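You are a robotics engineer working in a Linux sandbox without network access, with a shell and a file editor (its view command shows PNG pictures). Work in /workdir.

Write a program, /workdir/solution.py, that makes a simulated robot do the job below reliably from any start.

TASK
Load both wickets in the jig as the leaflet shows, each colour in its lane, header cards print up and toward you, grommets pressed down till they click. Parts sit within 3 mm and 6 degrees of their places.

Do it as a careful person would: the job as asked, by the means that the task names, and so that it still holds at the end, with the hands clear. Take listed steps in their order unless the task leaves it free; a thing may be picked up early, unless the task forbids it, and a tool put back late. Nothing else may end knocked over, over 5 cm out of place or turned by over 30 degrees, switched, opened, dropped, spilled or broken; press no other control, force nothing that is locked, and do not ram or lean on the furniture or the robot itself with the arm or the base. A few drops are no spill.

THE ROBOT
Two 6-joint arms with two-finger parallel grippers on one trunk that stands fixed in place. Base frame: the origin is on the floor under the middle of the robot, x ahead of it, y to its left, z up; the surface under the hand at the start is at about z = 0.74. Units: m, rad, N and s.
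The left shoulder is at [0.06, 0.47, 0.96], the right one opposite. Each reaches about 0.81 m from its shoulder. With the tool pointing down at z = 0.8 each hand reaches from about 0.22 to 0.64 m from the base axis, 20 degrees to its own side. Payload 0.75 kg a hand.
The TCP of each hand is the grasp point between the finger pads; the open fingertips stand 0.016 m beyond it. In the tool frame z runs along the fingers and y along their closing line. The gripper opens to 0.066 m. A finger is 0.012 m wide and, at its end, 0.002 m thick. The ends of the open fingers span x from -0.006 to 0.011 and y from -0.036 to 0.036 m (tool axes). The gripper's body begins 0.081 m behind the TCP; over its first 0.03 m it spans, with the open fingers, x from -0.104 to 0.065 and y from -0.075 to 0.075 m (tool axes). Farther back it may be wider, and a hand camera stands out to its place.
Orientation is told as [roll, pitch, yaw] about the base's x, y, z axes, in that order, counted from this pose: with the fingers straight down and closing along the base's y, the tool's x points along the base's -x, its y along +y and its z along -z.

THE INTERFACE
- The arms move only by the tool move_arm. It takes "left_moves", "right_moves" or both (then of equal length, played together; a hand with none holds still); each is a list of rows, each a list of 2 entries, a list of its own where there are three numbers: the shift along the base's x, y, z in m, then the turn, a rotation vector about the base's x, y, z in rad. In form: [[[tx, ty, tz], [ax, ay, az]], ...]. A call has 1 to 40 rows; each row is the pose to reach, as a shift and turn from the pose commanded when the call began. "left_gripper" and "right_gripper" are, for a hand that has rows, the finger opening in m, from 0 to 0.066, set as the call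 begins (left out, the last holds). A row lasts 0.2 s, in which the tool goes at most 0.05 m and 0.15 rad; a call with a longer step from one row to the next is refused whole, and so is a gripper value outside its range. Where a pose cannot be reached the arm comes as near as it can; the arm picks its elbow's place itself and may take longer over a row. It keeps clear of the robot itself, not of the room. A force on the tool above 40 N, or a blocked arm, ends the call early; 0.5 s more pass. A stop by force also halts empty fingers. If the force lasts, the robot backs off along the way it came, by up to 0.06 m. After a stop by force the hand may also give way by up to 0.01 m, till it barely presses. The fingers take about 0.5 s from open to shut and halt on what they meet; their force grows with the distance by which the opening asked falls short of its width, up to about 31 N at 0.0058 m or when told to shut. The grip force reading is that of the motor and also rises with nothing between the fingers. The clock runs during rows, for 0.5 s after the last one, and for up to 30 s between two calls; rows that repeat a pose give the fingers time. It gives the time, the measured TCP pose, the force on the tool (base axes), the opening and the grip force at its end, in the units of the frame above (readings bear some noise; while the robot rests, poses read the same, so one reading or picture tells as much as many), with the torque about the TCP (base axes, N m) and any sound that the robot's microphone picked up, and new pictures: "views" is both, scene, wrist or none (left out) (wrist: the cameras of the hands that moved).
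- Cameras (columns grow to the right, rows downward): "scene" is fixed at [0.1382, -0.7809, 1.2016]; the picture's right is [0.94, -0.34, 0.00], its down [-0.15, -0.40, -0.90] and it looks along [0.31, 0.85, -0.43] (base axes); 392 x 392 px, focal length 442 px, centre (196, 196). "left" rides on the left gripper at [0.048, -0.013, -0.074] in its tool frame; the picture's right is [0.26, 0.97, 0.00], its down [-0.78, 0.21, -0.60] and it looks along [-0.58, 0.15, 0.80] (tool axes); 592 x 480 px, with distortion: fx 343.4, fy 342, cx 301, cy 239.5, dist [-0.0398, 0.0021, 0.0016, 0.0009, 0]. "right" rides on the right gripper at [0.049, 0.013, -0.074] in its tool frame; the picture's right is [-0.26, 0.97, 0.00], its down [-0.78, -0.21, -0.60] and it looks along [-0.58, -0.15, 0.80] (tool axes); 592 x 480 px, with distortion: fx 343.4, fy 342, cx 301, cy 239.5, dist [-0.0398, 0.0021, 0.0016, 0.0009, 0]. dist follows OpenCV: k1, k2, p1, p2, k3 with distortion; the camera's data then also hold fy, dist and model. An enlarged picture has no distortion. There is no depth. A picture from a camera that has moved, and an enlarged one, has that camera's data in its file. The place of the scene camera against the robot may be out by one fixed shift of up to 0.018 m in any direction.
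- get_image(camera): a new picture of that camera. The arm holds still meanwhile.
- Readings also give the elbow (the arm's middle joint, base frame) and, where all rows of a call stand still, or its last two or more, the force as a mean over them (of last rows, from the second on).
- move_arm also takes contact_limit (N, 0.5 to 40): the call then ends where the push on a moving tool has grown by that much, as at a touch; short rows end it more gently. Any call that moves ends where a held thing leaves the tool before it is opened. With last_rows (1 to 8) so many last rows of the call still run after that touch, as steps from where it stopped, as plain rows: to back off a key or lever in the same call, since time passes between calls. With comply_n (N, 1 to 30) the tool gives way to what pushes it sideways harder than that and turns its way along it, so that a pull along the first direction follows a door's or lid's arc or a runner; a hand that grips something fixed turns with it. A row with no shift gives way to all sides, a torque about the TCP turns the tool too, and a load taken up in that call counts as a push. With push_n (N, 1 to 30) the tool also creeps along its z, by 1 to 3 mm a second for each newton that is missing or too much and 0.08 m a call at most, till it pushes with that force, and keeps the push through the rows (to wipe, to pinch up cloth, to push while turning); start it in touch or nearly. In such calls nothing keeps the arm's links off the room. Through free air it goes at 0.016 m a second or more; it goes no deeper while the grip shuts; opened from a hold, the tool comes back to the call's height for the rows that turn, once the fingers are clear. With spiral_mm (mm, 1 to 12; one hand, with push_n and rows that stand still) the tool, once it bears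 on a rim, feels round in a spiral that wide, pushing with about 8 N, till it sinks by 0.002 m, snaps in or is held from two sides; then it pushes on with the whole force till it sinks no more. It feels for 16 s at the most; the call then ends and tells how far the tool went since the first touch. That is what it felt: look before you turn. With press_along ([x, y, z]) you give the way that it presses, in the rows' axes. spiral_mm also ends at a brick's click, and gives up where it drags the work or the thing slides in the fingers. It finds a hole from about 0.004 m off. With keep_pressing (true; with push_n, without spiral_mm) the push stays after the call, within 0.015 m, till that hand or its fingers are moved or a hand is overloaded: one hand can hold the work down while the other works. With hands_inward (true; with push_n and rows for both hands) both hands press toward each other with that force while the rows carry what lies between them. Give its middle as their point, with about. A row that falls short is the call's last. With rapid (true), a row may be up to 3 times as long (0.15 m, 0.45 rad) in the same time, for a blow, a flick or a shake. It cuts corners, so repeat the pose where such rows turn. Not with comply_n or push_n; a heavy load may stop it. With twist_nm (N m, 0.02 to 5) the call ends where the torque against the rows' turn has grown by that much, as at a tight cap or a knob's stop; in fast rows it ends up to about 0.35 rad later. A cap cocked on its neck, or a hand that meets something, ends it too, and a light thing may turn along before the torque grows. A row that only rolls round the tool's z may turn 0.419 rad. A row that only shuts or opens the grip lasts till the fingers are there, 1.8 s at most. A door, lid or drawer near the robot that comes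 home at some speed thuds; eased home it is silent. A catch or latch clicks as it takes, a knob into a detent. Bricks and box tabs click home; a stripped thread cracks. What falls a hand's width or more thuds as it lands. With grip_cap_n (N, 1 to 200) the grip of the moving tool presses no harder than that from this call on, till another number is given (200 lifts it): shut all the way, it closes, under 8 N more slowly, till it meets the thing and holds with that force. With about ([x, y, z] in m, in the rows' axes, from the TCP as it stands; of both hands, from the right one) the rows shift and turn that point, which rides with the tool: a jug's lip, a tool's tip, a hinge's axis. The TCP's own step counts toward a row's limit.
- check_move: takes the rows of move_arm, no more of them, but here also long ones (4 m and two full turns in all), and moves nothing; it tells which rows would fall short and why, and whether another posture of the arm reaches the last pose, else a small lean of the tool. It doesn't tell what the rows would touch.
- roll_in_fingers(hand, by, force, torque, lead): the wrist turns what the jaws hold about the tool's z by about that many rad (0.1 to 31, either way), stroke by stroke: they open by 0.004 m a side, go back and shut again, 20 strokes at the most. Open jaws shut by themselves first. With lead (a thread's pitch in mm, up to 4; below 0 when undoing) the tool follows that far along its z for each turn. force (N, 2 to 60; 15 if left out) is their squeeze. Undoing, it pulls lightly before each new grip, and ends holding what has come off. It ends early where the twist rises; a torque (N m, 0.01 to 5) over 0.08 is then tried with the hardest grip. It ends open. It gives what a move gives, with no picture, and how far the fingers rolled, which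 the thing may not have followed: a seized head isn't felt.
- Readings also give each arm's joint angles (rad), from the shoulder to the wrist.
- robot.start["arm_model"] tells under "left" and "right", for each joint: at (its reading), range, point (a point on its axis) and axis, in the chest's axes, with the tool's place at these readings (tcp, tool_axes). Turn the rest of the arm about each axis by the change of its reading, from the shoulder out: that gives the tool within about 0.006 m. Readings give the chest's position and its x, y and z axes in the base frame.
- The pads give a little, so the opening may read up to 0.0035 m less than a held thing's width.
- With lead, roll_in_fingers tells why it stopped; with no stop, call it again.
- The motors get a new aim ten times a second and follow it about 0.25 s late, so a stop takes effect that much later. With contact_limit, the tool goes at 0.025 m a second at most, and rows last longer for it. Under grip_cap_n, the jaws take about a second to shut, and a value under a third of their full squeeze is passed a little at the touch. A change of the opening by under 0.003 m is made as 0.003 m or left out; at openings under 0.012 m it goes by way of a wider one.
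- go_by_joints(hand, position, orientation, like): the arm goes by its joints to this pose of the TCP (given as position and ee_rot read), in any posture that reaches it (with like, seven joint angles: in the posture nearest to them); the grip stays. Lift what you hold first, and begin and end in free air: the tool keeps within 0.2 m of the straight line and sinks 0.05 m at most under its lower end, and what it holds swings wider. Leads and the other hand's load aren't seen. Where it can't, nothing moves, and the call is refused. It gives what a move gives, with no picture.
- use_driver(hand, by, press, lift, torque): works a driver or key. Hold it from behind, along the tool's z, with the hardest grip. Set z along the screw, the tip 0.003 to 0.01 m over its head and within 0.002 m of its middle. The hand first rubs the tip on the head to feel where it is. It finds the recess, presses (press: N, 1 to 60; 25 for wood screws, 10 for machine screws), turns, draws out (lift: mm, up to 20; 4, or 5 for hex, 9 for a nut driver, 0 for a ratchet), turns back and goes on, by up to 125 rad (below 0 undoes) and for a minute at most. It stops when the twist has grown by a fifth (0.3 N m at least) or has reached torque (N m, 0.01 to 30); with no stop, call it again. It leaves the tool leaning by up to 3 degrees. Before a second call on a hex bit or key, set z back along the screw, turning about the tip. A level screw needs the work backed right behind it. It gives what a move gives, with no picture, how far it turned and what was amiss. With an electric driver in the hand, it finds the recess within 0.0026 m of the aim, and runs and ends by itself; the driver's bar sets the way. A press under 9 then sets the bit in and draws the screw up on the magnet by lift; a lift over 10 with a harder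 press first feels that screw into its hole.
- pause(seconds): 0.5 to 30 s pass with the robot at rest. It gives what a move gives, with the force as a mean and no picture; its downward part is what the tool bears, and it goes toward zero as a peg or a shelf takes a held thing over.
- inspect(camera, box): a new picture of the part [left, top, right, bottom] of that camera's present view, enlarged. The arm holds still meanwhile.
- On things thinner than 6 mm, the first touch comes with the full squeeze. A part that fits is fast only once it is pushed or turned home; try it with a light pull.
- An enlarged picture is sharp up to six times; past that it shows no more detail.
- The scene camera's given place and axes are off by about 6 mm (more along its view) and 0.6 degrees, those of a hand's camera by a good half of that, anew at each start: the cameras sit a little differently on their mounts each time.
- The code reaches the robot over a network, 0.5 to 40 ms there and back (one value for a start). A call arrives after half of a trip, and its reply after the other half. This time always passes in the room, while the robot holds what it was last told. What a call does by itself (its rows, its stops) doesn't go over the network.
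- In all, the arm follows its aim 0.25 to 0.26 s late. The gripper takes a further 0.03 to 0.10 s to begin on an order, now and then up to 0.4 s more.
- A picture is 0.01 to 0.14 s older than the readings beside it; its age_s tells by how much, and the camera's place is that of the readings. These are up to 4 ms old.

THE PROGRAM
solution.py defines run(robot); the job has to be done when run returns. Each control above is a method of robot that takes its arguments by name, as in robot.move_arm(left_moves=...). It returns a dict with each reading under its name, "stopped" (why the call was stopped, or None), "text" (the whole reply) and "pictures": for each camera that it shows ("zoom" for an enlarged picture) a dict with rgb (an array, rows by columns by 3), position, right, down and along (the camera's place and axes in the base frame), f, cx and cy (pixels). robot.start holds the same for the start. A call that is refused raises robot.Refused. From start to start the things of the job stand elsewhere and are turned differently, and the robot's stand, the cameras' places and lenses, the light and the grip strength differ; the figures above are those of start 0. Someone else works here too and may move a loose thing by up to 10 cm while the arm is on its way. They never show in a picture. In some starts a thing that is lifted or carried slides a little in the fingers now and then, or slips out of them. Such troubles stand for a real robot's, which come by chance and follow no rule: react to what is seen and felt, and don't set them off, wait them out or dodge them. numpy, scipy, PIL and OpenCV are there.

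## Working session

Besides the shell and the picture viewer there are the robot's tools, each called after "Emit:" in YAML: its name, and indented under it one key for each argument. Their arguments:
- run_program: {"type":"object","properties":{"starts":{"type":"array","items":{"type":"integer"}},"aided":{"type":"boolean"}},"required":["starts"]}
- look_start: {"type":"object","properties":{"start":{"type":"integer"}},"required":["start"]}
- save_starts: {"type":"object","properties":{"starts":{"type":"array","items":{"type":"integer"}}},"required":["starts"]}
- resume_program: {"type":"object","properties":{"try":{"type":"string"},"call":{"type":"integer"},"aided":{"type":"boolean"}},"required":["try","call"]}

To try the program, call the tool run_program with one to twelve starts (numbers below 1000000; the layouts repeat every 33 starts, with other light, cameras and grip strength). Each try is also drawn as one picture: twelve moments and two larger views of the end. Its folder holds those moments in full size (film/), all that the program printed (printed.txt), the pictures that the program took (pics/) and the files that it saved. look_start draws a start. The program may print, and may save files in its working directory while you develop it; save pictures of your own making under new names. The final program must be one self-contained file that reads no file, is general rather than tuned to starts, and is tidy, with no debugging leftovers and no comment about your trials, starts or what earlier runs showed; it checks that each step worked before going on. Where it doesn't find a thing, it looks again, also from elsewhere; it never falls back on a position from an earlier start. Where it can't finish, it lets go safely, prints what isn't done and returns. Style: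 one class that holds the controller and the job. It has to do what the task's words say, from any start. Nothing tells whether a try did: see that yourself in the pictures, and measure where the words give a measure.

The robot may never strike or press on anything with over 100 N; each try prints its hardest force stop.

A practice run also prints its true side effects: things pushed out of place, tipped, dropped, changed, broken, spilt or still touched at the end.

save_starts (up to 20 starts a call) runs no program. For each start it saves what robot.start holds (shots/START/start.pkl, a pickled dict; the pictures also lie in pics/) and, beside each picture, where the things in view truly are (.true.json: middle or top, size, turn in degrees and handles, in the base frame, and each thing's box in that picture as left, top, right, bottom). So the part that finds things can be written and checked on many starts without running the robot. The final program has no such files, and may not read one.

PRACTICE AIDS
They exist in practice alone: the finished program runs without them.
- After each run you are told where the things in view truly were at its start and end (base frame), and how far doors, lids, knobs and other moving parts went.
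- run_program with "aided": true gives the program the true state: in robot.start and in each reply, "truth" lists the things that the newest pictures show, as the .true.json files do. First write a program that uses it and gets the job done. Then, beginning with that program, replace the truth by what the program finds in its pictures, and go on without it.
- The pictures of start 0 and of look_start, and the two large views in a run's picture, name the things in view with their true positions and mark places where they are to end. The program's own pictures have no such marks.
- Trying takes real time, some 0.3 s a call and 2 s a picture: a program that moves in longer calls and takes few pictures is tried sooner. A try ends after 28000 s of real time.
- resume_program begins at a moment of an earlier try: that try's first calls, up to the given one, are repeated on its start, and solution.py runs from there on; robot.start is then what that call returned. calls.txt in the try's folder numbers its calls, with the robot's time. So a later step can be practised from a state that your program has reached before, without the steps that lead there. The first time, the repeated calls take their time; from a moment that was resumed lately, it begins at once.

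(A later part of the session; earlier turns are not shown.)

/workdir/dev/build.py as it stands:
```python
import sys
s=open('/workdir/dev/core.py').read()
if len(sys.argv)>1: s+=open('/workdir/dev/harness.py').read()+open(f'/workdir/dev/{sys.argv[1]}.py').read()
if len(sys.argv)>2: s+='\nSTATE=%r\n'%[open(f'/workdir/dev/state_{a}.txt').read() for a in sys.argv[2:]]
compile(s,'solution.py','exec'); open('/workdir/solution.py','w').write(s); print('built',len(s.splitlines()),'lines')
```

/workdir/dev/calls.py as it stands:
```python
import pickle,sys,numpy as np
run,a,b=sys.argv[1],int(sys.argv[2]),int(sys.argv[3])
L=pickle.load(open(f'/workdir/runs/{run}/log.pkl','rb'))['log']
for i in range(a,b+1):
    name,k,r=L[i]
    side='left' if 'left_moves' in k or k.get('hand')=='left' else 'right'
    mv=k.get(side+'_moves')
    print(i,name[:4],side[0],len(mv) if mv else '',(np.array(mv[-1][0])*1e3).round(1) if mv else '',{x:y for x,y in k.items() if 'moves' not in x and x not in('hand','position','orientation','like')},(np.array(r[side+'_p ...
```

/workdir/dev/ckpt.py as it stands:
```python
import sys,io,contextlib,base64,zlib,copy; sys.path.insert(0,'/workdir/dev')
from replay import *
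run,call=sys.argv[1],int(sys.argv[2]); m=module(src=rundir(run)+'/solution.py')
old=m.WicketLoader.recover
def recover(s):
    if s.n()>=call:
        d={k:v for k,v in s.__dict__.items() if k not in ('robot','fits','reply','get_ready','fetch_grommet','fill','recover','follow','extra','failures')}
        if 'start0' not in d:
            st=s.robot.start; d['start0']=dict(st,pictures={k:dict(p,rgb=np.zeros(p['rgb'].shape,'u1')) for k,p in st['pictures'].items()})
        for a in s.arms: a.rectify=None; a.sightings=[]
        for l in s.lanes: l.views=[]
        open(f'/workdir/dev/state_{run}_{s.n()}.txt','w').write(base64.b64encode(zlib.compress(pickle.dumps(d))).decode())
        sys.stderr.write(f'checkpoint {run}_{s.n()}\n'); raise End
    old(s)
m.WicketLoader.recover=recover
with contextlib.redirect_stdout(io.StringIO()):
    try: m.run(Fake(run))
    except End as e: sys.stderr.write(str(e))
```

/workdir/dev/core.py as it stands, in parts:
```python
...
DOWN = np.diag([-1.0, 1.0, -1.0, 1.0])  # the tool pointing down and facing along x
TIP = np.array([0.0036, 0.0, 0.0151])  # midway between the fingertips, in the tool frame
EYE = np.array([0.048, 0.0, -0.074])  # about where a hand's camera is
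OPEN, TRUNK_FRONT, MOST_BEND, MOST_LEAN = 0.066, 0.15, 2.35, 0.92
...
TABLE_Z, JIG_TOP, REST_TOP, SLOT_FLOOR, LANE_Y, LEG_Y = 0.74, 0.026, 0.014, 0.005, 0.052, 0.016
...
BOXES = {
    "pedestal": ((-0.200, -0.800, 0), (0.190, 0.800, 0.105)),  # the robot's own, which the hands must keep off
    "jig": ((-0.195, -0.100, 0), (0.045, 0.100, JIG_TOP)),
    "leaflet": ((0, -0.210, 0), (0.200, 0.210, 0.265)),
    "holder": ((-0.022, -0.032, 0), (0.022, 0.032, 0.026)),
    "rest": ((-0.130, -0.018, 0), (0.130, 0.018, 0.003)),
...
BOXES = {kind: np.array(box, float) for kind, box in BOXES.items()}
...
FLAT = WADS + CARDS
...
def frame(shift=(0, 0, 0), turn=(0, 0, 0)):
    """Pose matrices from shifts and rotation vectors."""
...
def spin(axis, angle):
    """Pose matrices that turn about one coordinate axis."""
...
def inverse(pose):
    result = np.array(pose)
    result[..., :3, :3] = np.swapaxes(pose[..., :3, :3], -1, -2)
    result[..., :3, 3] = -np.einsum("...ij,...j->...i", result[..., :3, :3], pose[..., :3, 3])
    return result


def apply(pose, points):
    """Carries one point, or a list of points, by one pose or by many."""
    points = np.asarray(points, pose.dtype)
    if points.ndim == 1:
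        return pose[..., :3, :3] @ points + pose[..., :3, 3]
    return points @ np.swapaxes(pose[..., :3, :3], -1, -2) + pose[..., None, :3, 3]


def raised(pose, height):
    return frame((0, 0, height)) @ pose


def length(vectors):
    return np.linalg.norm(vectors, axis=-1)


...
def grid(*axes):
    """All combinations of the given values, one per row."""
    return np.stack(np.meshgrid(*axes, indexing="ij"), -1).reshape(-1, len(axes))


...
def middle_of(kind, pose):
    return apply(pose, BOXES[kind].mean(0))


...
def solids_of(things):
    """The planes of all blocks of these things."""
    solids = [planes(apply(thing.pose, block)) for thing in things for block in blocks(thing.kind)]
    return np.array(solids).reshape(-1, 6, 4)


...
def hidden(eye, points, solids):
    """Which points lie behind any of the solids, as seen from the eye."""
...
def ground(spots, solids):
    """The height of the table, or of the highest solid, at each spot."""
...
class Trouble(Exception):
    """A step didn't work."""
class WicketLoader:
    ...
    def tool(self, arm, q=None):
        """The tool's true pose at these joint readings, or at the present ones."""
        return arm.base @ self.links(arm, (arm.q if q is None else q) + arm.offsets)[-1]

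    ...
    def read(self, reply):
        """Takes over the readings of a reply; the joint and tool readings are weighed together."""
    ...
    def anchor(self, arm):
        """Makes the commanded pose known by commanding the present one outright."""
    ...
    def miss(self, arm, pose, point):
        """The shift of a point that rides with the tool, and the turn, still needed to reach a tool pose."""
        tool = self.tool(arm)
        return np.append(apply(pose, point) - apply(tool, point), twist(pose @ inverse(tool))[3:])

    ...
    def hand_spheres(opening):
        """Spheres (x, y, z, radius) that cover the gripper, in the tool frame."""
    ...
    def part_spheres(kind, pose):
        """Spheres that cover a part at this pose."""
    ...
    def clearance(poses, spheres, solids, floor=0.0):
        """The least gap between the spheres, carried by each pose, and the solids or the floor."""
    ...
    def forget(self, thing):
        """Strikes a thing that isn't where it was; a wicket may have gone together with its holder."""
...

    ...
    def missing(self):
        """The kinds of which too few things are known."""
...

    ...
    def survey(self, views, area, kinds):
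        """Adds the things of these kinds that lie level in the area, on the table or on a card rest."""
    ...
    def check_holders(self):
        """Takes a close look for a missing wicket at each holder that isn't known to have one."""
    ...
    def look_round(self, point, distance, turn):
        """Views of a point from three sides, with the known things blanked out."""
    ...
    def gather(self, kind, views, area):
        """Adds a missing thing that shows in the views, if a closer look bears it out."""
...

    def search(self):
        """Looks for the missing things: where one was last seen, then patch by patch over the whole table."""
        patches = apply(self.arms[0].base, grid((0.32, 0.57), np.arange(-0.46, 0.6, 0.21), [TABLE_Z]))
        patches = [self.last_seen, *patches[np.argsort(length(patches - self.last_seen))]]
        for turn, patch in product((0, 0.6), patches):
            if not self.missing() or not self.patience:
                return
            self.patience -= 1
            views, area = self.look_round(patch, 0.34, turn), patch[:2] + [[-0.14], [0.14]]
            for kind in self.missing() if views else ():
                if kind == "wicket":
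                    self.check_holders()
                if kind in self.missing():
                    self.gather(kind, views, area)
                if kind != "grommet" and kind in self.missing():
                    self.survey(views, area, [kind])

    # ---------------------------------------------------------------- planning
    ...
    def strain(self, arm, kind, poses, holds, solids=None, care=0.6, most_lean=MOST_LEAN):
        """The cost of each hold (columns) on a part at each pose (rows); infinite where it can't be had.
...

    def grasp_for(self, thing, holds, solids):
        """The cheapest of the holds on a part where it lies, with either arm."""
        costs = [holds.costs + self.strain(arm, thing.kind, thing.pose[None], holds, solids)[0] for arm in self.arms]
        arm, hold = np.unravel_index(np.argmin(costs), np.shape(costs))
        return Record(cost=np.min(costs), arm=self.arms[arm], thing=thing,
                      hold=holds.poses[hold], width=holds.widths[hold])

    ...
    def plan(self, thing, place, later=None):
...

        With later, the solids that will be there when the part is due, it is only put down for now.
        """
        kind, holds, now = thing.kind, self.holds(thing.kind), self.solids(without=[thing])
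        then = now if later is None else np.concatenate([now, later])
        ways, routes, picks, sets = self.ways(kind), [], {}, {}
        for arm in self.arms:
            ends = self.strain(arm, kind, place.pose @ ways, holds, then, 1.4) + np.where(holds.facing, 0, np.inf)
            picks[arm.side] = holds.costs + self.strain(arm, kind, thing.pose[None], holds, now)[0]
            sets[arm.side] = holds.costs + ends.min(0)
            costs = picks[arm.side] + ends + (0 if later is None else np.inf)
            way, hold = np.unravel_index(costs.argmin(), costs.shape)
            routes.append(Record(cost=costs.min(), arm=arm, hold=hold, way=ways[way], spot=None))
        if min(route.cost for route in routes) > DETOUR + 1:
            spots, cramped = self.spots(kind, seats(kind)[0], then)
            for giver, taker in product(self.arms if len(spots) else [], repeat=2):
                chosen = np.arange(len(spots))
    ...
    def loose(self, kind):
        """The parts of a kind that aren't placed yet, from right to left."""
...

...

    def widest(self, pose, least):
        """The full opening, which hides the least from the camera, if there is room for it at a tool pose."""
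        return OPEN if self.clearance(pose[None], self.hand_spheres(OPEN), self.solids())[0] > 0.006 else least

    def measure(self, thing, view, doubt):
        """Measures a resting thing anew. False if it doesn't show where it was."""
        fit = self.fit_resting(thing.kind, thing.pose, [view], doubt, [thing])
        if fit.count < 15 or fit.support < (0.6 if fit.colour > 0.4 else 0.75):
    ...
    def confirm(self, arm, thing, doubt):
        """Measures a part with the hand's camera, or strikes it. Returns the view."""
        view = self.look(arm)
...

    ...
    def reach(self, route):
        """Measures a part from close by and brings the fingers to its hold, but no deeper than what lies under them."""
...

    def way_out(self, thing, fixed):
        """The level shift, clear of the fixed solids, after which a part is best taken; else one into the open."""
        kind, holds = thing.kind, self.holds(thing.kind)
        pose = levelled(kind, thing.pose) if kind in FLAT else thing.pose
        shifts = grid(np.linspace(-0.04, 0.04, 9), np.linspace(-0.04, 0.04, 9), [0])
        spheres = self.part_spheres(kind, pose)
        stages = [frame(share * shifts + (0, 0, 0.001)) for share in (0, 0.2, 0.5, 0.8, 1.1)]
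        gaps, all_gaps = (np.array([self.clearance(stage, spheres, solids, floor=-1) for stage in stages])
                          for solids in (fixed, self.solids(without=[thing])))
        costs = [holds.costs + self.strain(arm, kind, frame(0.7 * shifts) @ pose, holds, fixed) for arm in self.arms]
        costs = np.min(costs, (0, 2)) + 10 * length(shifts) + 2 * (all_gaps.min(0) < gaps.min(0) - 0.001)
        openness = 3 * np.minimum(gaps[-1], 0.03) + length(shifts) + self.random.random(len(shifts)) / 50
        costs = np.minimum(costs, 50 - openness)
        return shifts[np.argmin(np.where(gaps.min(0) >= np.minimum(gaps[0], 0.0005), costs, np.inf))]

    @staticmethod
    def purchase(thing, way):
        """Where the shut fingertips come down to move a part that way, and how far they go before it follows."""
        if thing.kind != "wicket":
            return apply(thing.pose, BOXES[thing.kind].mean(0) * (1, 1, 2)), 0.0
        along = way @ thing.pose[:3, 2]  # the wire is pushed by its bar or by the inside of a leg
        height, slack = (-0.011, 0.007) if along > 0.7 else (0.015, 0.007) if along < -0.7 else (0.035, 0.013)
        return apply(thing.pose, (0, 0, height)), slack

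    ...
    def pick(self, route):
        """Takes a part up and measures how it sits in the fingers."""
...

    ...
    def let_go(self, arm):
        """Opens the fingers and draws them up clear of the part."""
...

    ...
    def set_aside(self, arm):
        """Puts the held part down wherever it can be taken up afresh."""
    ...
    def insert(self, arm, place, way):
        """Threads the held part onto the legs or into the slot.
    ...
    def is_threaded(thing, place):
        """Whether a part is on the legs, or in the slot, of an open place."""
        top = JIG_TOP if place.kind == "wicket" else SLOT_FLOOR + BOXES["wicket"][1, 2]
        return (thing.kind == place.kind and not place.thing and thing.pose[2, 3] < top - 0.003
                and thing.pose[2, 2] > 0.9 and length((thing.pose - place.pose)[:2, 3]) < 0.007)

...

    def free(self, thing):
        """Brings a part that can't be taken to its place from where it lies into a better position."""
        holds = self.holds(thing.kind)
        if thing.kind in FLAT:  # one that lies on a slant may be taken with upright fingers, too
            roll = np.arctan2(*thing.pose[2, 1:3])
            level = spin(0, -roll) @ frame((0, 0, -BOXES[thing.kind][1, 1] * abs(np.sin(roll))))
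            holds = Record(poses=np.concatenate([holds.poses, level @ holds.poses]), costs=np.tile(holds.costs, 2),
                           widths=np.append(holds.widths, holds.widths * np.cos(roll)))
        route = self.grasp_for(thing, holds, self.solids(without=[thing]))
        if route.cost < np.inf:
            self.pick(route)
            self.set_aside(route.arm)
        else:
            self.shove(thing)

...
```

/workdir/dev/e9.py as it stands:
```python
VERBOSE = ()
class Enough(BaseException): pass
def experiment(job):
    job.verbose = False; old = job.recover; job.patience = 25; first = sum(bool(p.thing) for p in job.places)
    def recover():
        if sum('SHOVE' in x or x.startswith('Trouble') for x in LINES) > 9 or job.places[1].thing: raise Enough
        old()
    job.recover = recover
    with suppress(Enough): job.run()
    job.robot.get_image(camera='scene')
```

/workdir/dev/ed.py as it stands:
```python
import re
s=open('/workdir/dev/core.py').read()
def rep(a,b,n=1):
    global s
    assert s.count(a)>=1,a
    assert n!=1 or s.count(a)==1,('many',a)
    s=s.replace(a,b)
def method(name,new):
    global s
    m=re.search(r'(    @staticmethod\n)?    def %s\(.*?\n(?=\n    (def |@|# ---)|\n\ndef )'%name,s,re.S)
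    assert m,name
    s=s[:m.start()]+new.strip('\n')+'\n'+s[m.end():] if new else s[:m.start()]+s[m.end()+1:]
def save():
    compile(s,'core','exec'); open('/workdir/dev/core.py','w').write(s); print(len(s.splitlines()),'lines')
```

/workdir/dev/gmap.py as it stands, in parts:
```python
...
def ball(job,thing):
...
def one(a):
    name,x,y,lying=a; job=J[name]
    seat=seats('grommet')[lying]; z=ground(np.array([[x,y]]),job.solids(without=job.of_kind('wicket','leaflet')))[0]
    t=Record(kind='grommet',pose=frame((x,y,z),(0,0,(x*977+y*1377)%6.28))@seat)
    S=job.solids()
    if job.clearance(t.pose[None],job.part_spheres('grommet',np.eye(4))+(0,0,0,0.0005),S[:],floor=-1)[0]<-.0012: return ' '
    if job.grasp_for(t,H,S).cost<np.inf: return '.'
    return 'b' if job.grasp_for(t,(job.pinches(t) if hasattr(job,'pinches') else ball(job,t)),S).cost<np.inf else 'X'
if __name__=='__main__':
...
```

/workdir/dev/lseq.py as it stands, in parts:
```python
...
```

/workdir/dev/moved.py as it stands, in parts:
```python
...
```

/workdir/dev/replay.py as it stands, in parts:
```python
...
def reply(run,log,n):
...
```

```bash
cd /workdir && sed -n 45,100p runs/050_start49/dev.txt | cut -c1-120; sed -n 631,668p dev/core.py; sed -n 865,887p dev/core.py
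```

```text
  [794] DROP grommet [ 29.  61. 140.]
  [795] TEXT ['heard: thud']
Trouble: dropped
  [806] best_fit grommet 6s #218 0.19 0.84 0.67 1.00 0.69 0.59 0.66 -> 0.69
  [812] best_fit grommet 4s #225 0.28 0.49 0.35 0.63 0.55 0.56 0.39 -> 0.56
  [819] best_fit grommet 7s #232 0.41 0.64 0.00 0.00 0.00 0.57 0.53 
  [826] best_fit grommet 7s #239 0.16 0.93 0.81 0.35 0.37 0.29 -> 0.93
  [832] best_fit grommet 4s #245 0.17 0.72 0.67 -> 0.72
  [832] FOUND grommet [28. 61. 30.] y174 t5 true[-0. -0.  2.] y261 t0
[832] SHOVE
Trouble: the grommet isn't where it was
  [846] best_fit grommet 5s #249 0.18 0.79 0.36 0.72 0.31 -> 0.72
  [852] best_fit grommet 3s #254 0.29 0.38 0.36 0.63 0.55 -> 0.63
  [859] best_fit grommet 5s #259 0.24 0.73 0.00 0.00 0.24 0.00 0.68 
  [866] best_fit grommet 5s #266 0.08 0.77 0.97 0.42 0.75 0.31 -> 0.75
  [874] best_fit grommet 3s #272 0.00 0.66 0.60 -> 0.60
  [881] best_fit grommet 6s #275 0.60 0.59 0.77 0.77 0.72 
  [888] best_fit grommet 5s #280 0.17 0.55 0.44 0.53 0.77 0.76 
  [895] best_fit grommet 5s #286 0.00 0.63 0.67 0.72 0.68 0.80 
  [902] best_fit grommet 9s #292 0.00 0.00 0.32 0.36 0.73 0.76 0.71 
  [909] best_fit grommet 6s #299 0.00 0.17 0.00 0.63 
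  [916] best_fit grommet 6s #303 0.00 0.18 0.18 0.00 0.49 0.34 0.44 
  [923] best_fit grommet 6s #310 0.00 0.34 0.74 
  [930] best_fit grommet 6s #313 0.00 0.15 0.16 0.16 0.69 0.45 0.50 
  [937] best_fit grommet 5s #320 0.00 0.67 0.58 
  [944] best_fit grommet 7s #323 0.00 0.60 0.17 0.00 0.48 0.39 0.66 
  [950] best_fit grommet 8s #330 0.35 0.74 0.08 0.82 0.27 -> 0.74
  [956] best_fit grommet 2s #335 0.31 0.74 0.65 -> 0.74
  [956] FOUND grommet [28. 61. 31.] y177 t5 true[ 0. -0.  1.] y261 t0
[956] SHOVE
  [972] shove [55.  75.2 21.7] [-10.3, 6.3, 1.5]
  [973] shove [55.1 75.2 19.9] [3.1, -0.9, 0.7]
  [974] shove [55.1 75.2 18.5] [-4.2, 3.2, 2.1]
  [975] shove [56.  76.  11.1] [10.4, -6.0, 1.7]
Trouble: the grommet isn't where it was
  [991] best_fit grommet 5s #341 0.19 0.80 0.93 0.60 0.59 0.63 -> 0.63
  [997] best_fit grommet 3s #347 0.13 0.30 0.34 0.42 0.34 0.35 
  [1003] best_fit grommet 5s #353 0.19 0.72 0.48 0.44 0.44 0.64 -> 0.64
  [1011] best_fit grommet 4s #359 0.00 0.57 0.59 -> 0.59
  [1018] best_fit grommet 8s #362 0.21 0.50 0.00 0.00 0.00 0.00 0.12 
  [1025] best_fit grommet 5s #369 0.00 0.52 0.45 0.80 0.72 0.70 
  [1032] best_fit grommet 5s #375 0.54 0.51 0.69 0.77 0.85 
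  [1039] best_fit grommet 5s #380 0.00 0.30 0.00 0.00 0.59 0.71 
  [1046] best_fit grommet 5s #386 0.00 0.54 0.69 0.84 0.65 0.81 
  [1053] best_fit grommet 6s #392 0.00 0.26 0.18 0.00 0.49 0.42 0.44 
  [1060] best_fit grommet 5s #399 0.00 0.00 0.00 0.40 0.63 
  [1067] best_fit grommet 5s #404 0.00 0.15 0.11 0.11 0.66 0.60 0.58 
  [1074] best_fit grommet 5s #411 0.00 0.32 0.40 0.70 
  [1081] best_fit grommet 5s #415 0.00 0.67 0.23 0.00 0.42 0.50 0.62 
[1081] PICK grom r c3.4 y45 l30 at(0,0,6)
  [1128] thread x24 (-0.5 0.6 -5.2)
  [1151] thread x16 (0.4 -1.2 -7.2)
  [1188] seated [2.3 3.9 1. ] s0.53 true[ 2.  2. -1.] y63 t0 
[1188] PICK AGAIN grommet
Trouble: the grommet isn't where it was
[1193] PICK grom r c3.3 y75 l-30 at(0,0,6)
    def look(self, arm):
        """A rectified picture from the hand's camera, with what is needed to measure in it."""
        self.follow(arm, [arm.command], views="wrist")
        picture = self.reply["pictures"][arm.side]
        image = cv2.remap(np.float32(picture["rgb"]), *arm.rectify, cv2.INTER_CUBIC, borderMode=cv2.BORDER_REPLICATE)
        view = Record(arm=arm, q=arm.q, opening=arm.opening, image=cv2.GaussianBlur(image, (0, 0), 0.7),
                      focal=arm.focal, centre=arm.centre, camera=self.tool(arm) @ arm.mount, masked=False)
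        self.mask_fingers(view)
        return view

    @staticmethod
    def mask_fingers(view):
        """Notes which pixels of a view show the room, not the fingers."""
        fingers = np.array([planes(block) for block in finger_blocks(view.opening)])
        view.free = cv2.erode(np.float32(~silhouette(view, view.arm.mount, fingers)), np.ones((9, 9)), borderValue=0)

    def mask_known(self, view):
        """Blanks out the leaflet and the edges of all known things in a view, lest they pass for a lost thing."""
        solids, view.masked = self.solids(), True
        leaflet = silhouette(view, view.camera, solids_of(self.of_kind("leaflet")))
        view.free *= cv2.erode(np.float32(~leaflet), np.ones((15, 15)))
        for thing in self.things:
            points = self.visible_edges(view, thing.kind, thing.pose, solids, 2)[0]
            for column, row in project(view, apply(inverse(view.camera) @ thing.pose, points)):
                cv2.circle(view.free, (round(column), round(row)), 2, 0, -1)

    def learn_table_colour(self, view):
        """Takes the commonest near-grey colour on the table as the camera's white balance."""
        arm = view.arm
        spots = apply(arm.base, grid(np.arange(0.22, 0.6, 0.004), np.arange(-0.4, 0.5, 0.004), [TABLE_Z]))
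        shades = np.log(values_at(view, view.image, spots)[values_at(view, view.free, spots) > 0.9] + 4)
        tints = shades[:, [0, 2]] - shades[:, 1:2]
        counts, reds, blues = np.histogram2d(*tints.T, np.arange(-0.2, 0.14, 0.01))
        red, blue = np.unravel_index(cv2.GaussianBlur(counts, (0, 0), 1.5).argmax(), counts.shape)
        common = length(tints - (reds[red] + 0.005, blues[blue] + 0.005)) < 0.035
        arm.table_colour = np.percentile(shades[common], 60, axis=0).astype(np.float32)

    @staticmethod
    def viewpoint(self, arm, target, distance, yaw, lean):
        """Joint readings that aim the camera at a point, with the hand as near to this yaw and lean as can be."""
        yaws, leans = grid(np.radians(np.arange(-180, 180, 10)), np.radians(np.arange(-50, 51, 5))).T
        aimed = frame(-apply(arm.mount, (0, -0.05 * distance, distance)))
        poses = frame(target) @ spin(2, yaws) @ spin(1, -leans) @ DOWN @ aimed
        q, room = self.joints_for(arm, poses)
        usable = np.flatnonzero((room > 0.02) & (poses[:, 2, 3] > 0.11))
        if len(usable):
            usable = usable[self.clearance(poses[usable], self.hand_spheres(OPEN), self.solids()) > 0.025]
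        if not len(usable):
            return None
        return q[usable[np.argmin((wrap(yaws - yaw) ** 2 + (3 * (leans - lean)) ** 2)[usable])]]

    def look_at(self, arm, target, distance, yaw, lean):
        """A view of a point, or None where the arm can't get one."""
        for farther in (0, 0.05, 0.1, 0.2):
            q = self.viewpoint(arm, target, distance + farther, yaw, lean)
            if q is not None:
                self.take_turn(arm)
                self.travel(arm, q, None if arm.held else OPEN)
                return self.look(arm)
        return None
```

```bash
cd /workdir && W=4 S=.54 python dev/lseq.py 050_start49 800-812 836 840-852 980-997
```

```text
20
```

View /workdir/dev/t.png

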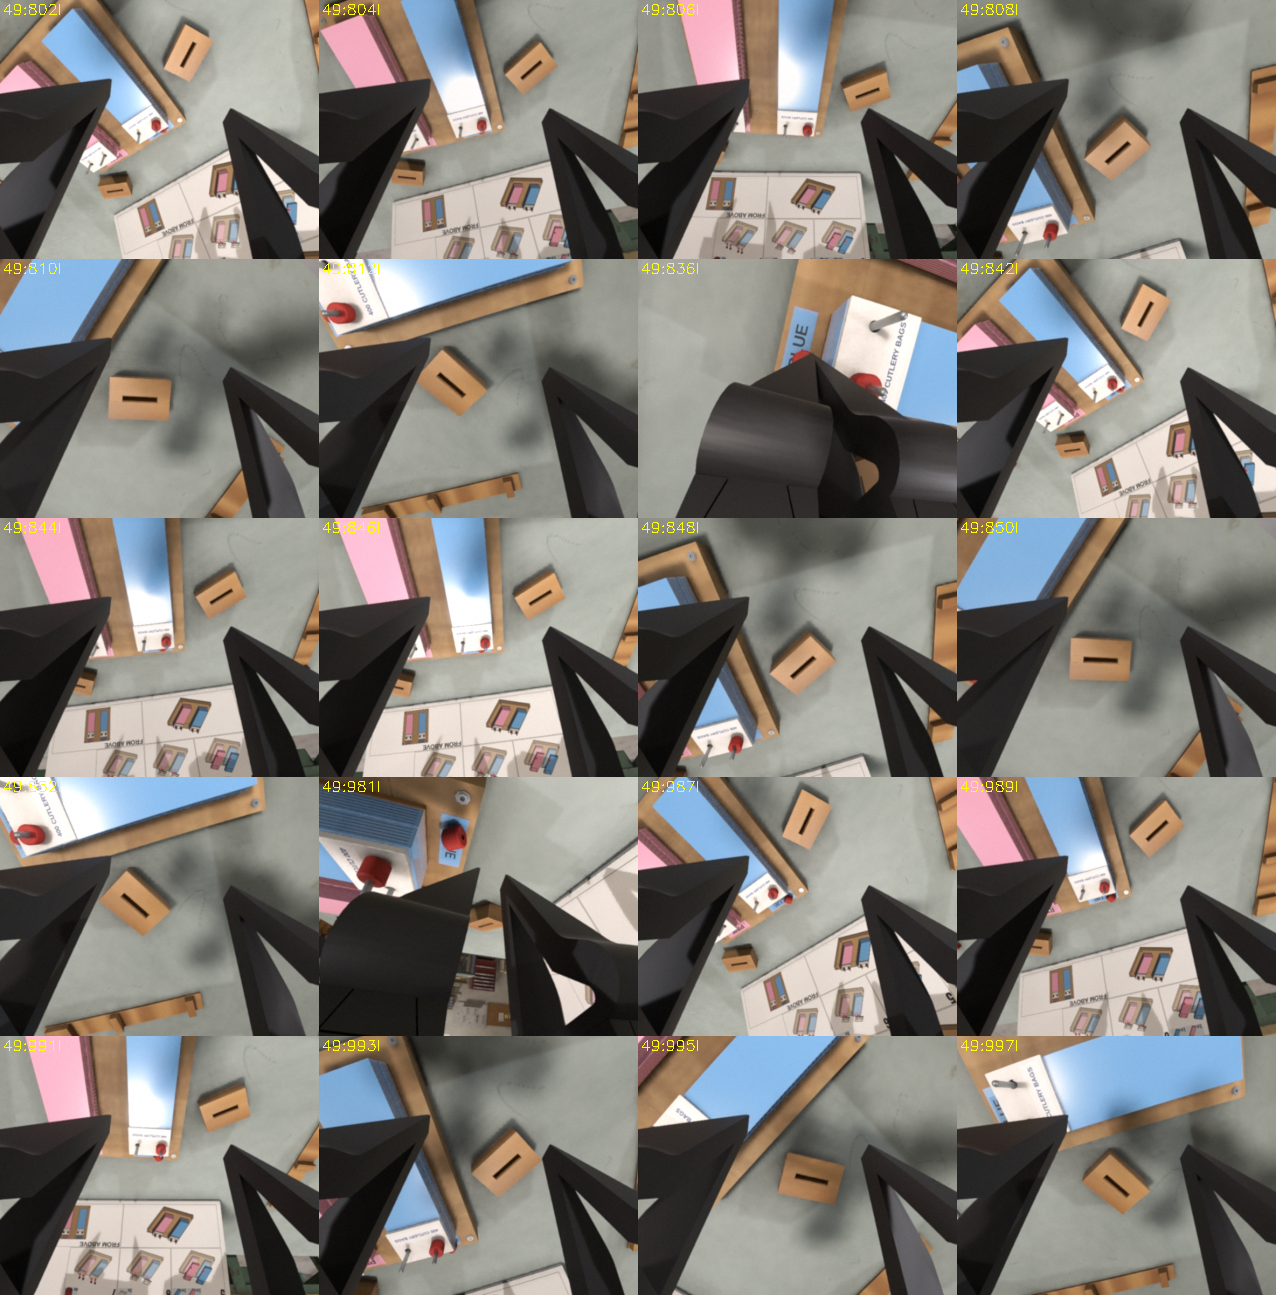

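```bash
cd /workdir && W=4 S=.54 python dev/lseq.py 050_start49 1095-1193; python dev/calls.py 050_start49 1140 1186 | cut -c1-150 | awk 'NR%2==0'; python dev/moved.py 050_start49 700 wicket header; sed -n 328,344p dev/core.py
```

```text
8
1141 move r 2 [-0.2 -0.2 -2. ] {} [528.7  30.6 854.3] [-0.7, -1.2, 1.9] 13.2 7.0 
1143 move r 2 [-0.2 -0.2 -2. ] {} [528.3  29.9 851.8] [-5.1, -5.1, 2.9] 13.1 6.5 
1145 move r 2 [-0.2 -0.2 -2. ] {} [528.6  30.  851.6] [-1.8, -3.7, 5.3] 13.1 6.1 
1147 move r 2 [ 0.1 -0.6 -0.4] {} [528.2  30.1 850.4] [-3.5, -4.1, 4.2] 13.1 6.9 
1149 move r 2 [-0.2 -0.2 -2. ] {} [529.1  29.1 845.6] [-0.9, -0.1, 3.9] 13.1 6.0 
1151 move r 2 [-0.2 -0.2 -2. ] {} [529.3  28.4 842.9] [-0.1, -1.4, 3.1] 13.0 6.5 
1153 move r 6 [ -2.8   0.4 -11.7] {} [529.6  27.9 833.6] [4.8, 1.9, 4.1] 13.0 6.8 
1155 move r 2 [-1.4  0.1 -0.9] {} [529.3  27.3 832.8] [4.7, 2.9, 3.6] 13.0 7.0 
1157 move r 2 [-1.3  0.4 -0.6] {} [527.8  25.5 830.1] [2.3, -0.8, 4.3] 13.0 6.4 
1159 move r 3 [0. 0. 0.] {'grip_cap_n': 200, 'right_gripper': 0.0} [527.5  25.6 828.3] [1.4, -0.3, 3.7] 12.4 28.2 
1161 move r 3 [-1.8 -0.5 -4.9] {} [527.7  25.6 827.3] [4.9, 2.2, 5.7] 12.4 29.0 
1163 move r 3 [-2.1 -0.6 -5.1] {} [527.7  25.6 826.5] [3.4, -0.2, 10.1] 12.4 29.0 
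1165 move r 3 [-2.3 -1.1 -5.4] {} [527.7  25.6 826.1] [3.8, -0.1, 15.0] 12.4 28.7 
1167 move r 3 [-2.1 -1.  -5. ] {} [527.6  25.8 826. ] [6.3, 3.8, 18.0] 12.4 28.8 
1169 move r 3 [-2.1 -1.2 -5.1] {} [527.3  25.5 825. ] [8.2, 3.7, 20.1] 12.4 28.0 
1171 move r 3 [-1.9 -1.1 -4.7] {} [527.4  25.6 823.9] [8.4, 3.4, 26.3] 12.4 27.9 
1173 move r 3 [-2.  -1.2 -4.8] {} [527.5  25.6 823.8] [5.9, 1.3, 29.7] 12.2 28.4 
1175 move r 11 [41.3 11.  86.9] {} [527.5  25.3 825.1] [-0.3, -0.5, 1.6] 12.4 27.7 
1177 move r 2 [-0.1  1.5  1.1] {} [527.4  27.  826. ] [-0.5, -0.7, -0.4] 12.4 28.7 
1179 move r 2 [-0.3 -0.4 -0.5] {} [528.2  28.  827.9] [2.5, 2.3, -0.3] 12.4 28.3 
1181 move r 2 [-0.5 -0.1 -0.5] {} [526.4  27.8 826.5] [1.3, 0.3, -1.1] 12.4 28.8 
1183 move r 4 [ 1.8  1.9 16.6] {} [527.1  28.2 830.2] [4.1, 5.2, -2.8] 26.3 0.1 
1185 move r 3 [0. 0. 0.] {'grip_cap_n': 200, 'right_gripper': 0.066} [526.5  27.6 873.7] [2.6, 2.1, -4.4] 66.0 0.0 
1129 header card [522.  52. 800.] yaw -90.0 tilt 0
1152 wire wicket [528.  51. 786.] yaw -90.0 tilt 4
class WicketLoader:
    """The controller and the job."""

    def __init__(self, robot):
        self.robot = robot
        # A fit or a plan that has nothing to go on ends in one of the last three.
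        self.failures = (Trouble, robot.Refused, ValueError, IndexError, cv2.error)
        self.random = np.random.default_rng(0)
        self.arms = [self.describe_arm(side, robot.start) for side in SIDES]
        self.things, self.lanes, self.places = [], [], []
        self.active, self.last_seen, self.snaps = self.arms[0], np.zeros(3), 0
        self.patience = 70  # how many more patches of the table may be searched
        self.read(robot.start)

    # ---------------------------------------------------------------- kinematics

    @staticmethod
```

View /workdir/dev/t.png

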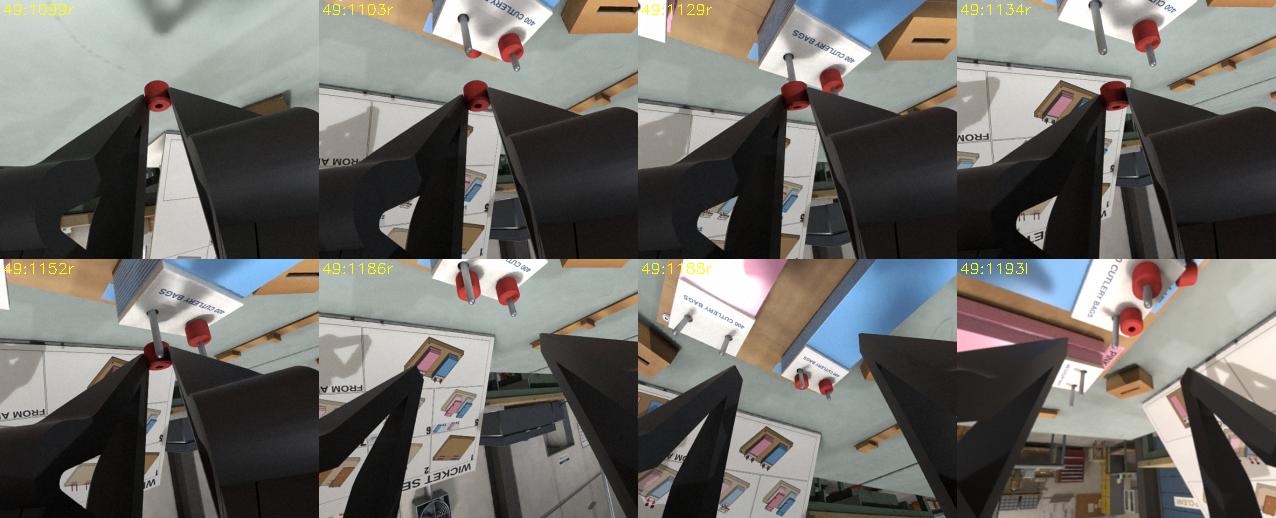

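```bash
cd /workdir && cp dev/core.py dev/core_v2.py && python - <<'E'
import sys; sys.path.insert(0,'/workdir/dev')
from ed import *
method('search','''    def search(self):
        """Looks for the missing things: where one was last seen, also from close by, then over the whole table."""
        patches = apply(self.arms[0].base, grid((0.32, 0.57), np.arange(-0.46, 0.6, 0.21), [TABLE_Z]))
        patches = [(patch, 0.34) for patch in patches[np.argsort(length(patches - self.last_seen))]]
        for turn, (patch, distance) in product((0, 0.6), [(self.last_seen, 0.34), (self.last_seen, 0.18), *patches]):
            if not self.missing() or not self.patience:
                return
            self.patience -= 1
            views, area = self.look_round(patch, distance, turn), patch[:2] + distance * np.array([[-0.41], [0.41]])
            for kind in self.missing() if views else ():
                if kind == "wicket":
                    self.check_holders()
                if kind in self.missing():
                    self.gather(kind, views, area)
                if kind != "grommet" and kind in self.missing():
                    self.survey(views, area, [kind])
''')
rep('''    @staticmethod
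    def gape(width):''','''    def makeshift_holds(self, thing):
        """More ways to hold a part as it lies, good enough to take it out into the open.

        A flat part on a slant may be taken with upright fingers, too, and a grommet from any side like a ball.
        """
        if thing.kind == "grommet":
            yaws, leans, rolls = np.radians(grid(np.arange(0, 360, 15), np.arange(-45, 46, 15), (-20, 0, 20))).T
            tools = frame(middle_of(thing.kind, thing.pose)) @ spin(2, yaws) @ spin(1, -leans) @ spin(0, rolls)
            poses = inverse(thing.pose) @ tools @ DOWN @ frame((0, 0, 0.002) - TIP)
            widths = np.round(0.012 * abs(poses[:, 2, 1]) + 0.014 * length(poses[:, :2, 1]), 3)
            return Record(poses=poses, widths=widths, costs=500 * abs(widths - 0.014) + 3 * abs(rolls))
        holds = self.holds(thing.kind)
        if thing.kind == "wicket":
            return holds
        roll = np.arctan2(*thing.pose[2, 1:3])
        level = spin(0, -roll) @ frame((0, 0, -BOXES[thing.kind][1, 1] * abs(np.sin(roll))))
        return Record(poses=np.concatenate([holds.poses, level @ holds.poses]), costs=np.tile(holds.costs, 2),
                      widths=np.append(holds.widths, holds.widths * np.cos(roll)))

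    @staticmethod
    def gape(width):''')
method('grasp_for','''    def pick_costs(self, arm, thing, holds, solids):
        """The cost of each hold on a part where it lies; it is higher where the camera won't see the part."""
        eyes = apply(raised(thing.pose @ holds.poses, 0.03), EYE)
        blind = hidden(middle_of(thing.kind, thing.pose), eyes, solids) & thing.astray
        return holds.costs + 3 * blind + self.strain(arm, thing.kind, thing.pose[None], holds, solids)[0]

    def grasp_for(self, thing, holds, solids):
        """The cheapest of the holds on a part where it lies, with either arm."""
        costs = [self.pick_costs(arm, thing, holds, solids) for arm in self.arms]
        arm, hold = np.unravel_index(np.argmin(costs), np.shape(costs))
        return Record(cost=np.min(costs), arm=self.arms[arm], thing=thing,
                      hold=holds.poses[hold], width=holds.widths[hold])
''')
rep("picks[arm.side] = holds.costs + self.strain(arm, kind, thing.pose[None], holds, now)[0]","picks[arm.side] = self.pick_costs(arm, thing, holds, now)")
method('widest','''    def widest(self, pose, least):
        """The widest opening, which hides the least from the camera, for which there is room at a tool pose."""
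        for opening in (OPEN, 0.045, 0.03):
            if opening > least and self.clearance(pose[None], self.hand_spheres(opening), self.solids())[0] > 0.006:
                return opening
        return least
''')
rep('''    def way_out(self, thing, fixed):
        """The level shift, clear of the fixed solids, after which a part is best taken; else one into the open."""
        kind, holds = thing.kind, self.holds(thing.kind)
''','''    def ways_out(self, thing, fixed):
        """Level shifts clear of the fixed solids: first those after which a part is best taken, then into the open."""
        kind = thing.kind
        holds = self.makeshift_holds(thing) if kind == "grommet" else self.holds(kind)
''')
rep('''        return shifts[np.argmin(np.where(gaps.min(0) >= np.minimum(gaps[0], 0.0005), costs, np.inf))]
''','''        usable = (gaps.min(0) >= np.minimum(gaps[0], 0.0005)) & shifts.any(1)
        return shifts[usable][np.argsort(costs[usable])]
''')
rep('''        if thing.kind != "wicket":
            return apply(thing.pose, BOXES[thing.kind].mean(0) * (1, 1, 2)), 0.0
''','''        if thing.kind in FLAT:
            return apply(thing.pose, BOXES[thing.kind].mean(0) * (1, 1, 2)), 0.0
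        if thing.kind == "grommet":
            return middle_of(thing.kind, thing.pose) - 0.016 * way - (0, 0, 0.003), 0.006
''')
method('shove','''    def stroke(self, thing, shift):
        """The route of the shut fingertips that moves a part by a shift and keeps them off what is loaded."""
        way, solids = shift / length(shift), self.solids(without=[thing])
        spot, slack = self.purchase(thing, way)
        yaws, leans = np.radians(grid(np.arange(0, 360, 15), np.arange(-40, 41, 10))).T
        tools = frame(spot) @ spin(2, yaws) @ spin(1, -leans) @ DOWN @ frame(-TIP)
        stages = np.outer(np.linspace(0, 1, 5), shift + slack * way)
        heights = ground(spot + stages, solids)
        stages[:, 2] = np.minimum(heights - heights[0], 0)
        loaded = solids_of(other for other in self.things if other.placed)
        gaps = self.clearance(frame(stages[1:, None]) @ tools, self.hand_spheres(0), loaded, floor=-1).min(0)
        costs = np.where(gaps > 0.002, 0.005 / np.maximum(gaps, 0.002), np.inf)
        pushes = Record(poses=inverse(thing.pose) @ tools, widths=np.zeros(len(tools)), costs=costs)
        return Record(**vars(self.grasp_for(thing, pushes, solids)), shift=shift, run_up=slack * way)

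    def shove(self, thing):
        """Drags a part that the fingers can't get round into the open, with their shut tips pressed down.

        Loose grommets may be swept along; they are looked for anew.
        """
        light = [other for other in self.loose("grommet") if other is not thing]
        routes = (self.stroke(thing, shift) for shift in self.ways_out(thing, self.solids(without=[thing, *light])))
        route = next((route for route in routes if route.cost < np.inf), None)
        if not route:
            self.forget(thing)
            raise Trouble(f"the {thing.kind} can't be reached")
        arm = route.arm
        self.reach(route)
        start = frame(route.run_up) @ self.tool(arm)
        for _ in range(4):
            rest = self.miss(arm, frame(route.shift) @ start, TIP)[:3] * (1, 1, 0) @ arm.base[:3, :3]
            if length(rest) > 0.005 and length(np.array(self.reply[arm.side + "_wrist_force"][:2])) < 16:
                rows = [[(share * rest).tolist(), [0, 0, 0]] for share in np.clip(np.linspace(-0.3, 1, 20), 0, 1)]
                self.read(self.robot.move_arm(**{arm.side + "_moves": rows}, push_n=4))
        self.anchor(arm)
        thing.pose = frame(self.miss(arm, start, TIP)[:3] * (-1, -1, 0)) @ thing.pose
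        self.let_go(arm)
        for grommet in light:
            spheres = self.part_spheres("grommet", np.eye(4))
            if self.clearance(grommet.pose[None], spheres, solids_of([thing]), floor=-1) < 0:
                self.forget(grommet)
        self.confirm(arm, thing, 0.01)
''')
method('free','''    def free(self, thing):
        """Brings a part that can't be taken to its place from where it lies into a better position."""
        route = self.grasp_for(thing, self.makeshift_holds(thing), self.solids(without=[thing]))
        if route.cost < np.inf:
            self.pick(route)
            self.set_aside(route.arm)
        else:
            self.shove(thing)
''')
rep('''        return (thing.kind == place.kind and not place.thing and thing.pose[2, 3] < top - 0.003
                and thing.pose[2, 2] > 0.9 and length((thing.pose - place.pose)[:2, 3]) < 0.007)''',
'''        play = 0.005 if place.kind == "grommet" else 0.007
        return (thing.kind == place.kind and not place.thing and thing.pose[2, 3] < top - 0.003
                and thing.pose[2, 2] > 0.9 and length((thing.pose - place.pose)[:2, 3]) < play)''')
save()
E
sed -n 219,230p dev/core.py; sed -n 82,92p dev/core.py; awk 'length>120' dev/core.py; grep -n "way_out\|DROPS" dev/*.py | grep -v "core_v2\|final_v1" | cut -c1-120
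```

```text
1873 lines
def ground(spots, solids):
    """The height of the table, or of the highest solid, at each spot."""
    heights = np.zeros(spots.shape[:-1])
    for solid in solids:
        up = solid[:, 2] > -1e-9
        slopes = np.where(up, np.maximum(solid[:, 2], 1e-9), solid[:, 2])
        levels = -(spots[..., :2] @ solid[:, :2].T + solid[:, 3]) / slopes
        top, bottom = levels[..., up].min(-1), levels[..., ~up].max(-1)
        heights = np.where(top > bottom, np.maximum(heights, top), heights)
    return heights


def frame(shift=(0, 0, 0), turn=(0, 0, 0)):
    """Pose matrices from shifts and rotation vectors."""
    shift, turn = np.broadcast_arrays(np.asarray(shift, float), np.asarray(turn, float))
    pose = np.zeros(shift.shape[:-1] + (4, 4))
    rotation = Rotation.from_rotvec(np.array(turn).reshape(-1, 3)).as_matrix()
    pose[..., :3, :3] = rotation.reshape(shift.shape + (3,))
    pose[..., :3, 3] = shift
    pose[..., 3, 3] = 1
    return pose


dev/core_before_tidy.py:1377:    def way_out(self, thing, fixed):
dev/core_before_tidy.py:1396:        shift = self.way_out(thing, self.solids(without=[thing, *light]))
dev/e5.py:2:DROPS = {2: [0.5], 5: [0.6], 9: [0.5], 11: [0.4], 12: [0.7]}
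dev/harness.py:76:        drops = s.__dict__.setdefault('drops', {k: list(v) for k, v in globals().get('DROPS', {}).item
```

```bash
cd /workdir && sed -i 's/ or job.places\[1\].thing: raise/: raise/; s/job.patience = 25/job.patience = 40/' dev/e9.py && (python dev/ckpt.py 050_start49 794 & python dev/ckpt.py 050_start60 894 & wait); ls dev/state_050*; sed -i "s/t=Record(kind='grommet',/t=Record(kind='grommet',astray=True,/; s/(job.pinches(t) if hasattr(job,'pinches') else ball(job,t))/job.makeshift_holds(t)/" dev/gmap.py; OMP_NUM_THREADS=1 python dev/gmap.py 050_start49_836
```

```text
dev/state_050_start49_796.txt
dev/state_050_start49_836.txt
dev/state_050_start60_896.txt
dev/state_050_start60_915.txt
dev/state_050_start64_1015.txt
050_start49_836 leaflet [array([ 0.175, -0.001])] base [ 0.52 -0.  ]
  70 | . . . . X X X X X X X X b b . . . | . b b b X X X X X X X X b b b b b |
  60 | . . b X X X X X X X X X X b b . . | b b b b X X X X X X X X X b b . b |
  53 | . . b X X X X X X X X X X X b . . | b b b X X X X X X X X X X X b . b |
  35 | . . . . b X . . . . . . b . . . . | b b . b b b b b b b b b b b . . b |
  25 | . . . b X X . . . . . X X b . . . | . b b b X X b . b b b X X b b b . |
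   8 | . . .   .   . . . . . . .   . . . | b b b   . b b b b b b . . . b b b |
 -10 | . . .   . . . . . . . . . . . . . | b b .   . . b b b b b . b b . . b |
 -25 | . . . . . . . . . . . . . . . . . | b b b . . . b b b b b . . . b b . |
 -60 | . . . . . . . . . . . . . . . . . | b b . b . . b b b b b b . . . b b |
-120 | . . . . . . . . . . . . . . . . . | b b . . . . . b . b b . . . b . . |checkpoint 050_start60_896
checkpoint 050_start49_796
```

```bash
cd /workdir && python dev/build.py e9 050_start49_796 050_start60_896 050_start64_1015
```

```text
built 2031 lines
```

Emit:
resume_program:
  try: "050_start60"
  call: 896
  aided: true

```text
start 60: the program ran to its end; ended at 2185 s after 567 calls; force stops 0; side effects: none; picture: runs/051_start60/film.png
truly, at the start (base frame, m): wire wicket middle [0.534, 0.319, 0.786], turned -58.0 degrees; backing card middle [0.303, 0.454, 0.756], turned -95.0 degrees; blue bag wad middle [0.305, 0.269, 0.747], turned -88.0 degrees; blue bag wad middle [0.343, 0.357, 0.747], turned -86.0 degrees; header card middle [0.454, 0.441, 0.756], turned -95.0 degrees; wire wicket middle [0.495, -0.085, 0.786], turned -86.0 degrees; backing card middle [0.367, -0.259, 0.756], turned -94.0 degrees; pink bag wad middle [0.33, -0.065, 0.747], turned -79.0 degrees; pink bag wad middle [0.347, -0.169, 0.747], turned -92.0 degrees; header card middle [0.519, -0.268, 0.756], turned -94.0 degrees; rubber grommet middle [0.551, 0.104, 0.746], turned 166.0 degrees; rubber grommet middle [0.626, -0.17, 0.746], turned 172.0 degrees; rubber grommet middle [0.351, -0.328, 0.746], turned 35.0 degrees; card rest middle [0.414, -0.262, 0.747], turned -94.0 degrees; wire holder middle [0.495, -0.085, 0.753], turned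 -86.0 degrees; wire holder middle [0.534, 0.319, 0.753], turned -58.0 degrees
truly, at the end (base frame, m): wire wicket middle [0.48, 0.152, 0.786], turned -90.0 degrees; backing card middle [0.402, 0.151, 0.768], turned -90.0 degrees; blue bag wad middle [0.402, 0.152, 0.777], turned -90.0 degrees; blue bag wad middle [0.402, 0.152, 0.791], turned -90.0 degrees; header card middle [0.474, 0.152, 0.8], turned -90.0 degrees; wire wicket middle [0.436, 0.026, 0.768], turned -66.0 degrees; backing card middle [0.401, 0.05, 0.771], turned -92.0 degrees; pink bag wad middle [0.398, 0.051, 0.78], turned -92.0 degrees; pink bag wad middle [0.399, 0.051, 0.794], turned -92.0 degrees; header card middle [0.467, 0.052, 0.804], turned -88.0 degrees; rubber grommet middle [0.48, 0.136, 0.808], turned 110.0 degrees; rubber grommet middle [0.475, 0.065, 0.812], turned -148.0 degrees; rubber grommet middle [0.479, 0.034, 0.813], turned 156.0 degrees; card rest middle [0.349, 0.45, 0.747], turned -95.0 degrees; card rest middle [0.414, -0.262, 0.747], turned -94.0 degrees; wire holder middle [0.53, 0.319, 0.753], turned -58.0 degrees
real 550 s ["Trouble: the grommet isn't where it was", "Trouble: the grommet isn't where it was", "Trouble: the grommet isn't where it was", 'Not done: the header at height 0.058 m in the pink lane is 4 mm off; t']
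```

Emit:
resume_program:
  try: "050_start49"
  call: 796
  aided: true

```text
start 49: the program ran to its end; ended at 1782 s after 381 calls; force stops 0; side effects: none; picture: runs/052_start49/film.png
truly, at the start (base frame, m): wire wicket middle [0.484, 0.156, 0.786], turned -61.0 degrees; backing card middle [0.524, 0.347, 0.756], turned -92.0 degrees; blue bag wad middle [0.371, 0.202, 0.747], turned -12.0 degrees; blue bag wad middle [0.549, 0.459, 0.747], turned 102.0 degrees; header card middle [0.676, 0.342, 0.756], turned -92.0 degrees; wire wicket middle [0.634, -0.117, 0.786], turned -115.0 degrees; backing card middle [0.386, -0.351, 0.756], turned -88.0 degrees; pink bag wad middle [0.35, -0.169, 0.747], turned -99.0 degrees; pink bag wad middle [0.399, -0.268, 0.747], turned -92.0 degrees; header card middle [0.538, -0.346, 0.756], turned -88.0 degrees; rubber grommet middle [0.626, -0.022, 0.746], turned 160.0 degrees; rubber grommet middle [0.645, 0.118, 0.746], turned -171.0 degrees; rubber grommet middle [0.6, -0.295, 0.746], turned -13.0 degrees; rubber grommet middle [0.431, -0.435, 0.746], turned -143.0 degrees; wire holder middle [0.484, 0.156, 0.753], turned -61.0 degrees; card rest middle [0.433, -0.349, 0.747], turned -88.0 degrees
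truly, at the end (base frame, m): wire wicket middle [0.53, 0.052, 0.786], turned -91.0 degrees; backing card middle [0.453, 0.056, 0.768], turned -94.0 degrees; blue bag wad middle [0.453, 0.056, 0.777], turned -94.0 degrees; blue bag wad middle [0.452, 0.052, 0.791], turned -90.0 degrees; header card middle [0.524, 0.052, 0.8], turned -90.0 degrees; backing card middle [0.453, -0.053, 0.768], turned -90.0 degrees; pink bag wad middle [0.453, -0.052, 0.777], turned -90.0 degrees; pink bag wad middle [0.453, -0.052, 0.791], turned -90.0 degrees; header card middle [0.525, -0.052, 0.8], turned -90.0 degrees; rubber grommet middle [0.53, 0.068, 0.808], turned -27.0 degrees; rubber grommet middle [0.53, 0.036, 0.808], turned 155.0 degrees; rubber grommet middle [0.53, -0.068, 0.808], turned -168.0 degrees; card rest middle [0.433, -0.349, 0.747], turned -88.0 degrees; folded teal t-shirt middle [0.397, 0.86, 0.771], turned -89.0 degrees; folded teal t-shirt middle [0.4, 0.864, 0.75], turned -91.0 degrees; card rest middle [0.57, 0.346, 0.747], turned -92.0 degrees
real 355 s ['Trouble: the fingers missed the grommet', "Trouble: the grommet doesn't show in the fingers", 'Trouble: the left arm stays off its aim', 'Done: both wickets are loaded.']
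```

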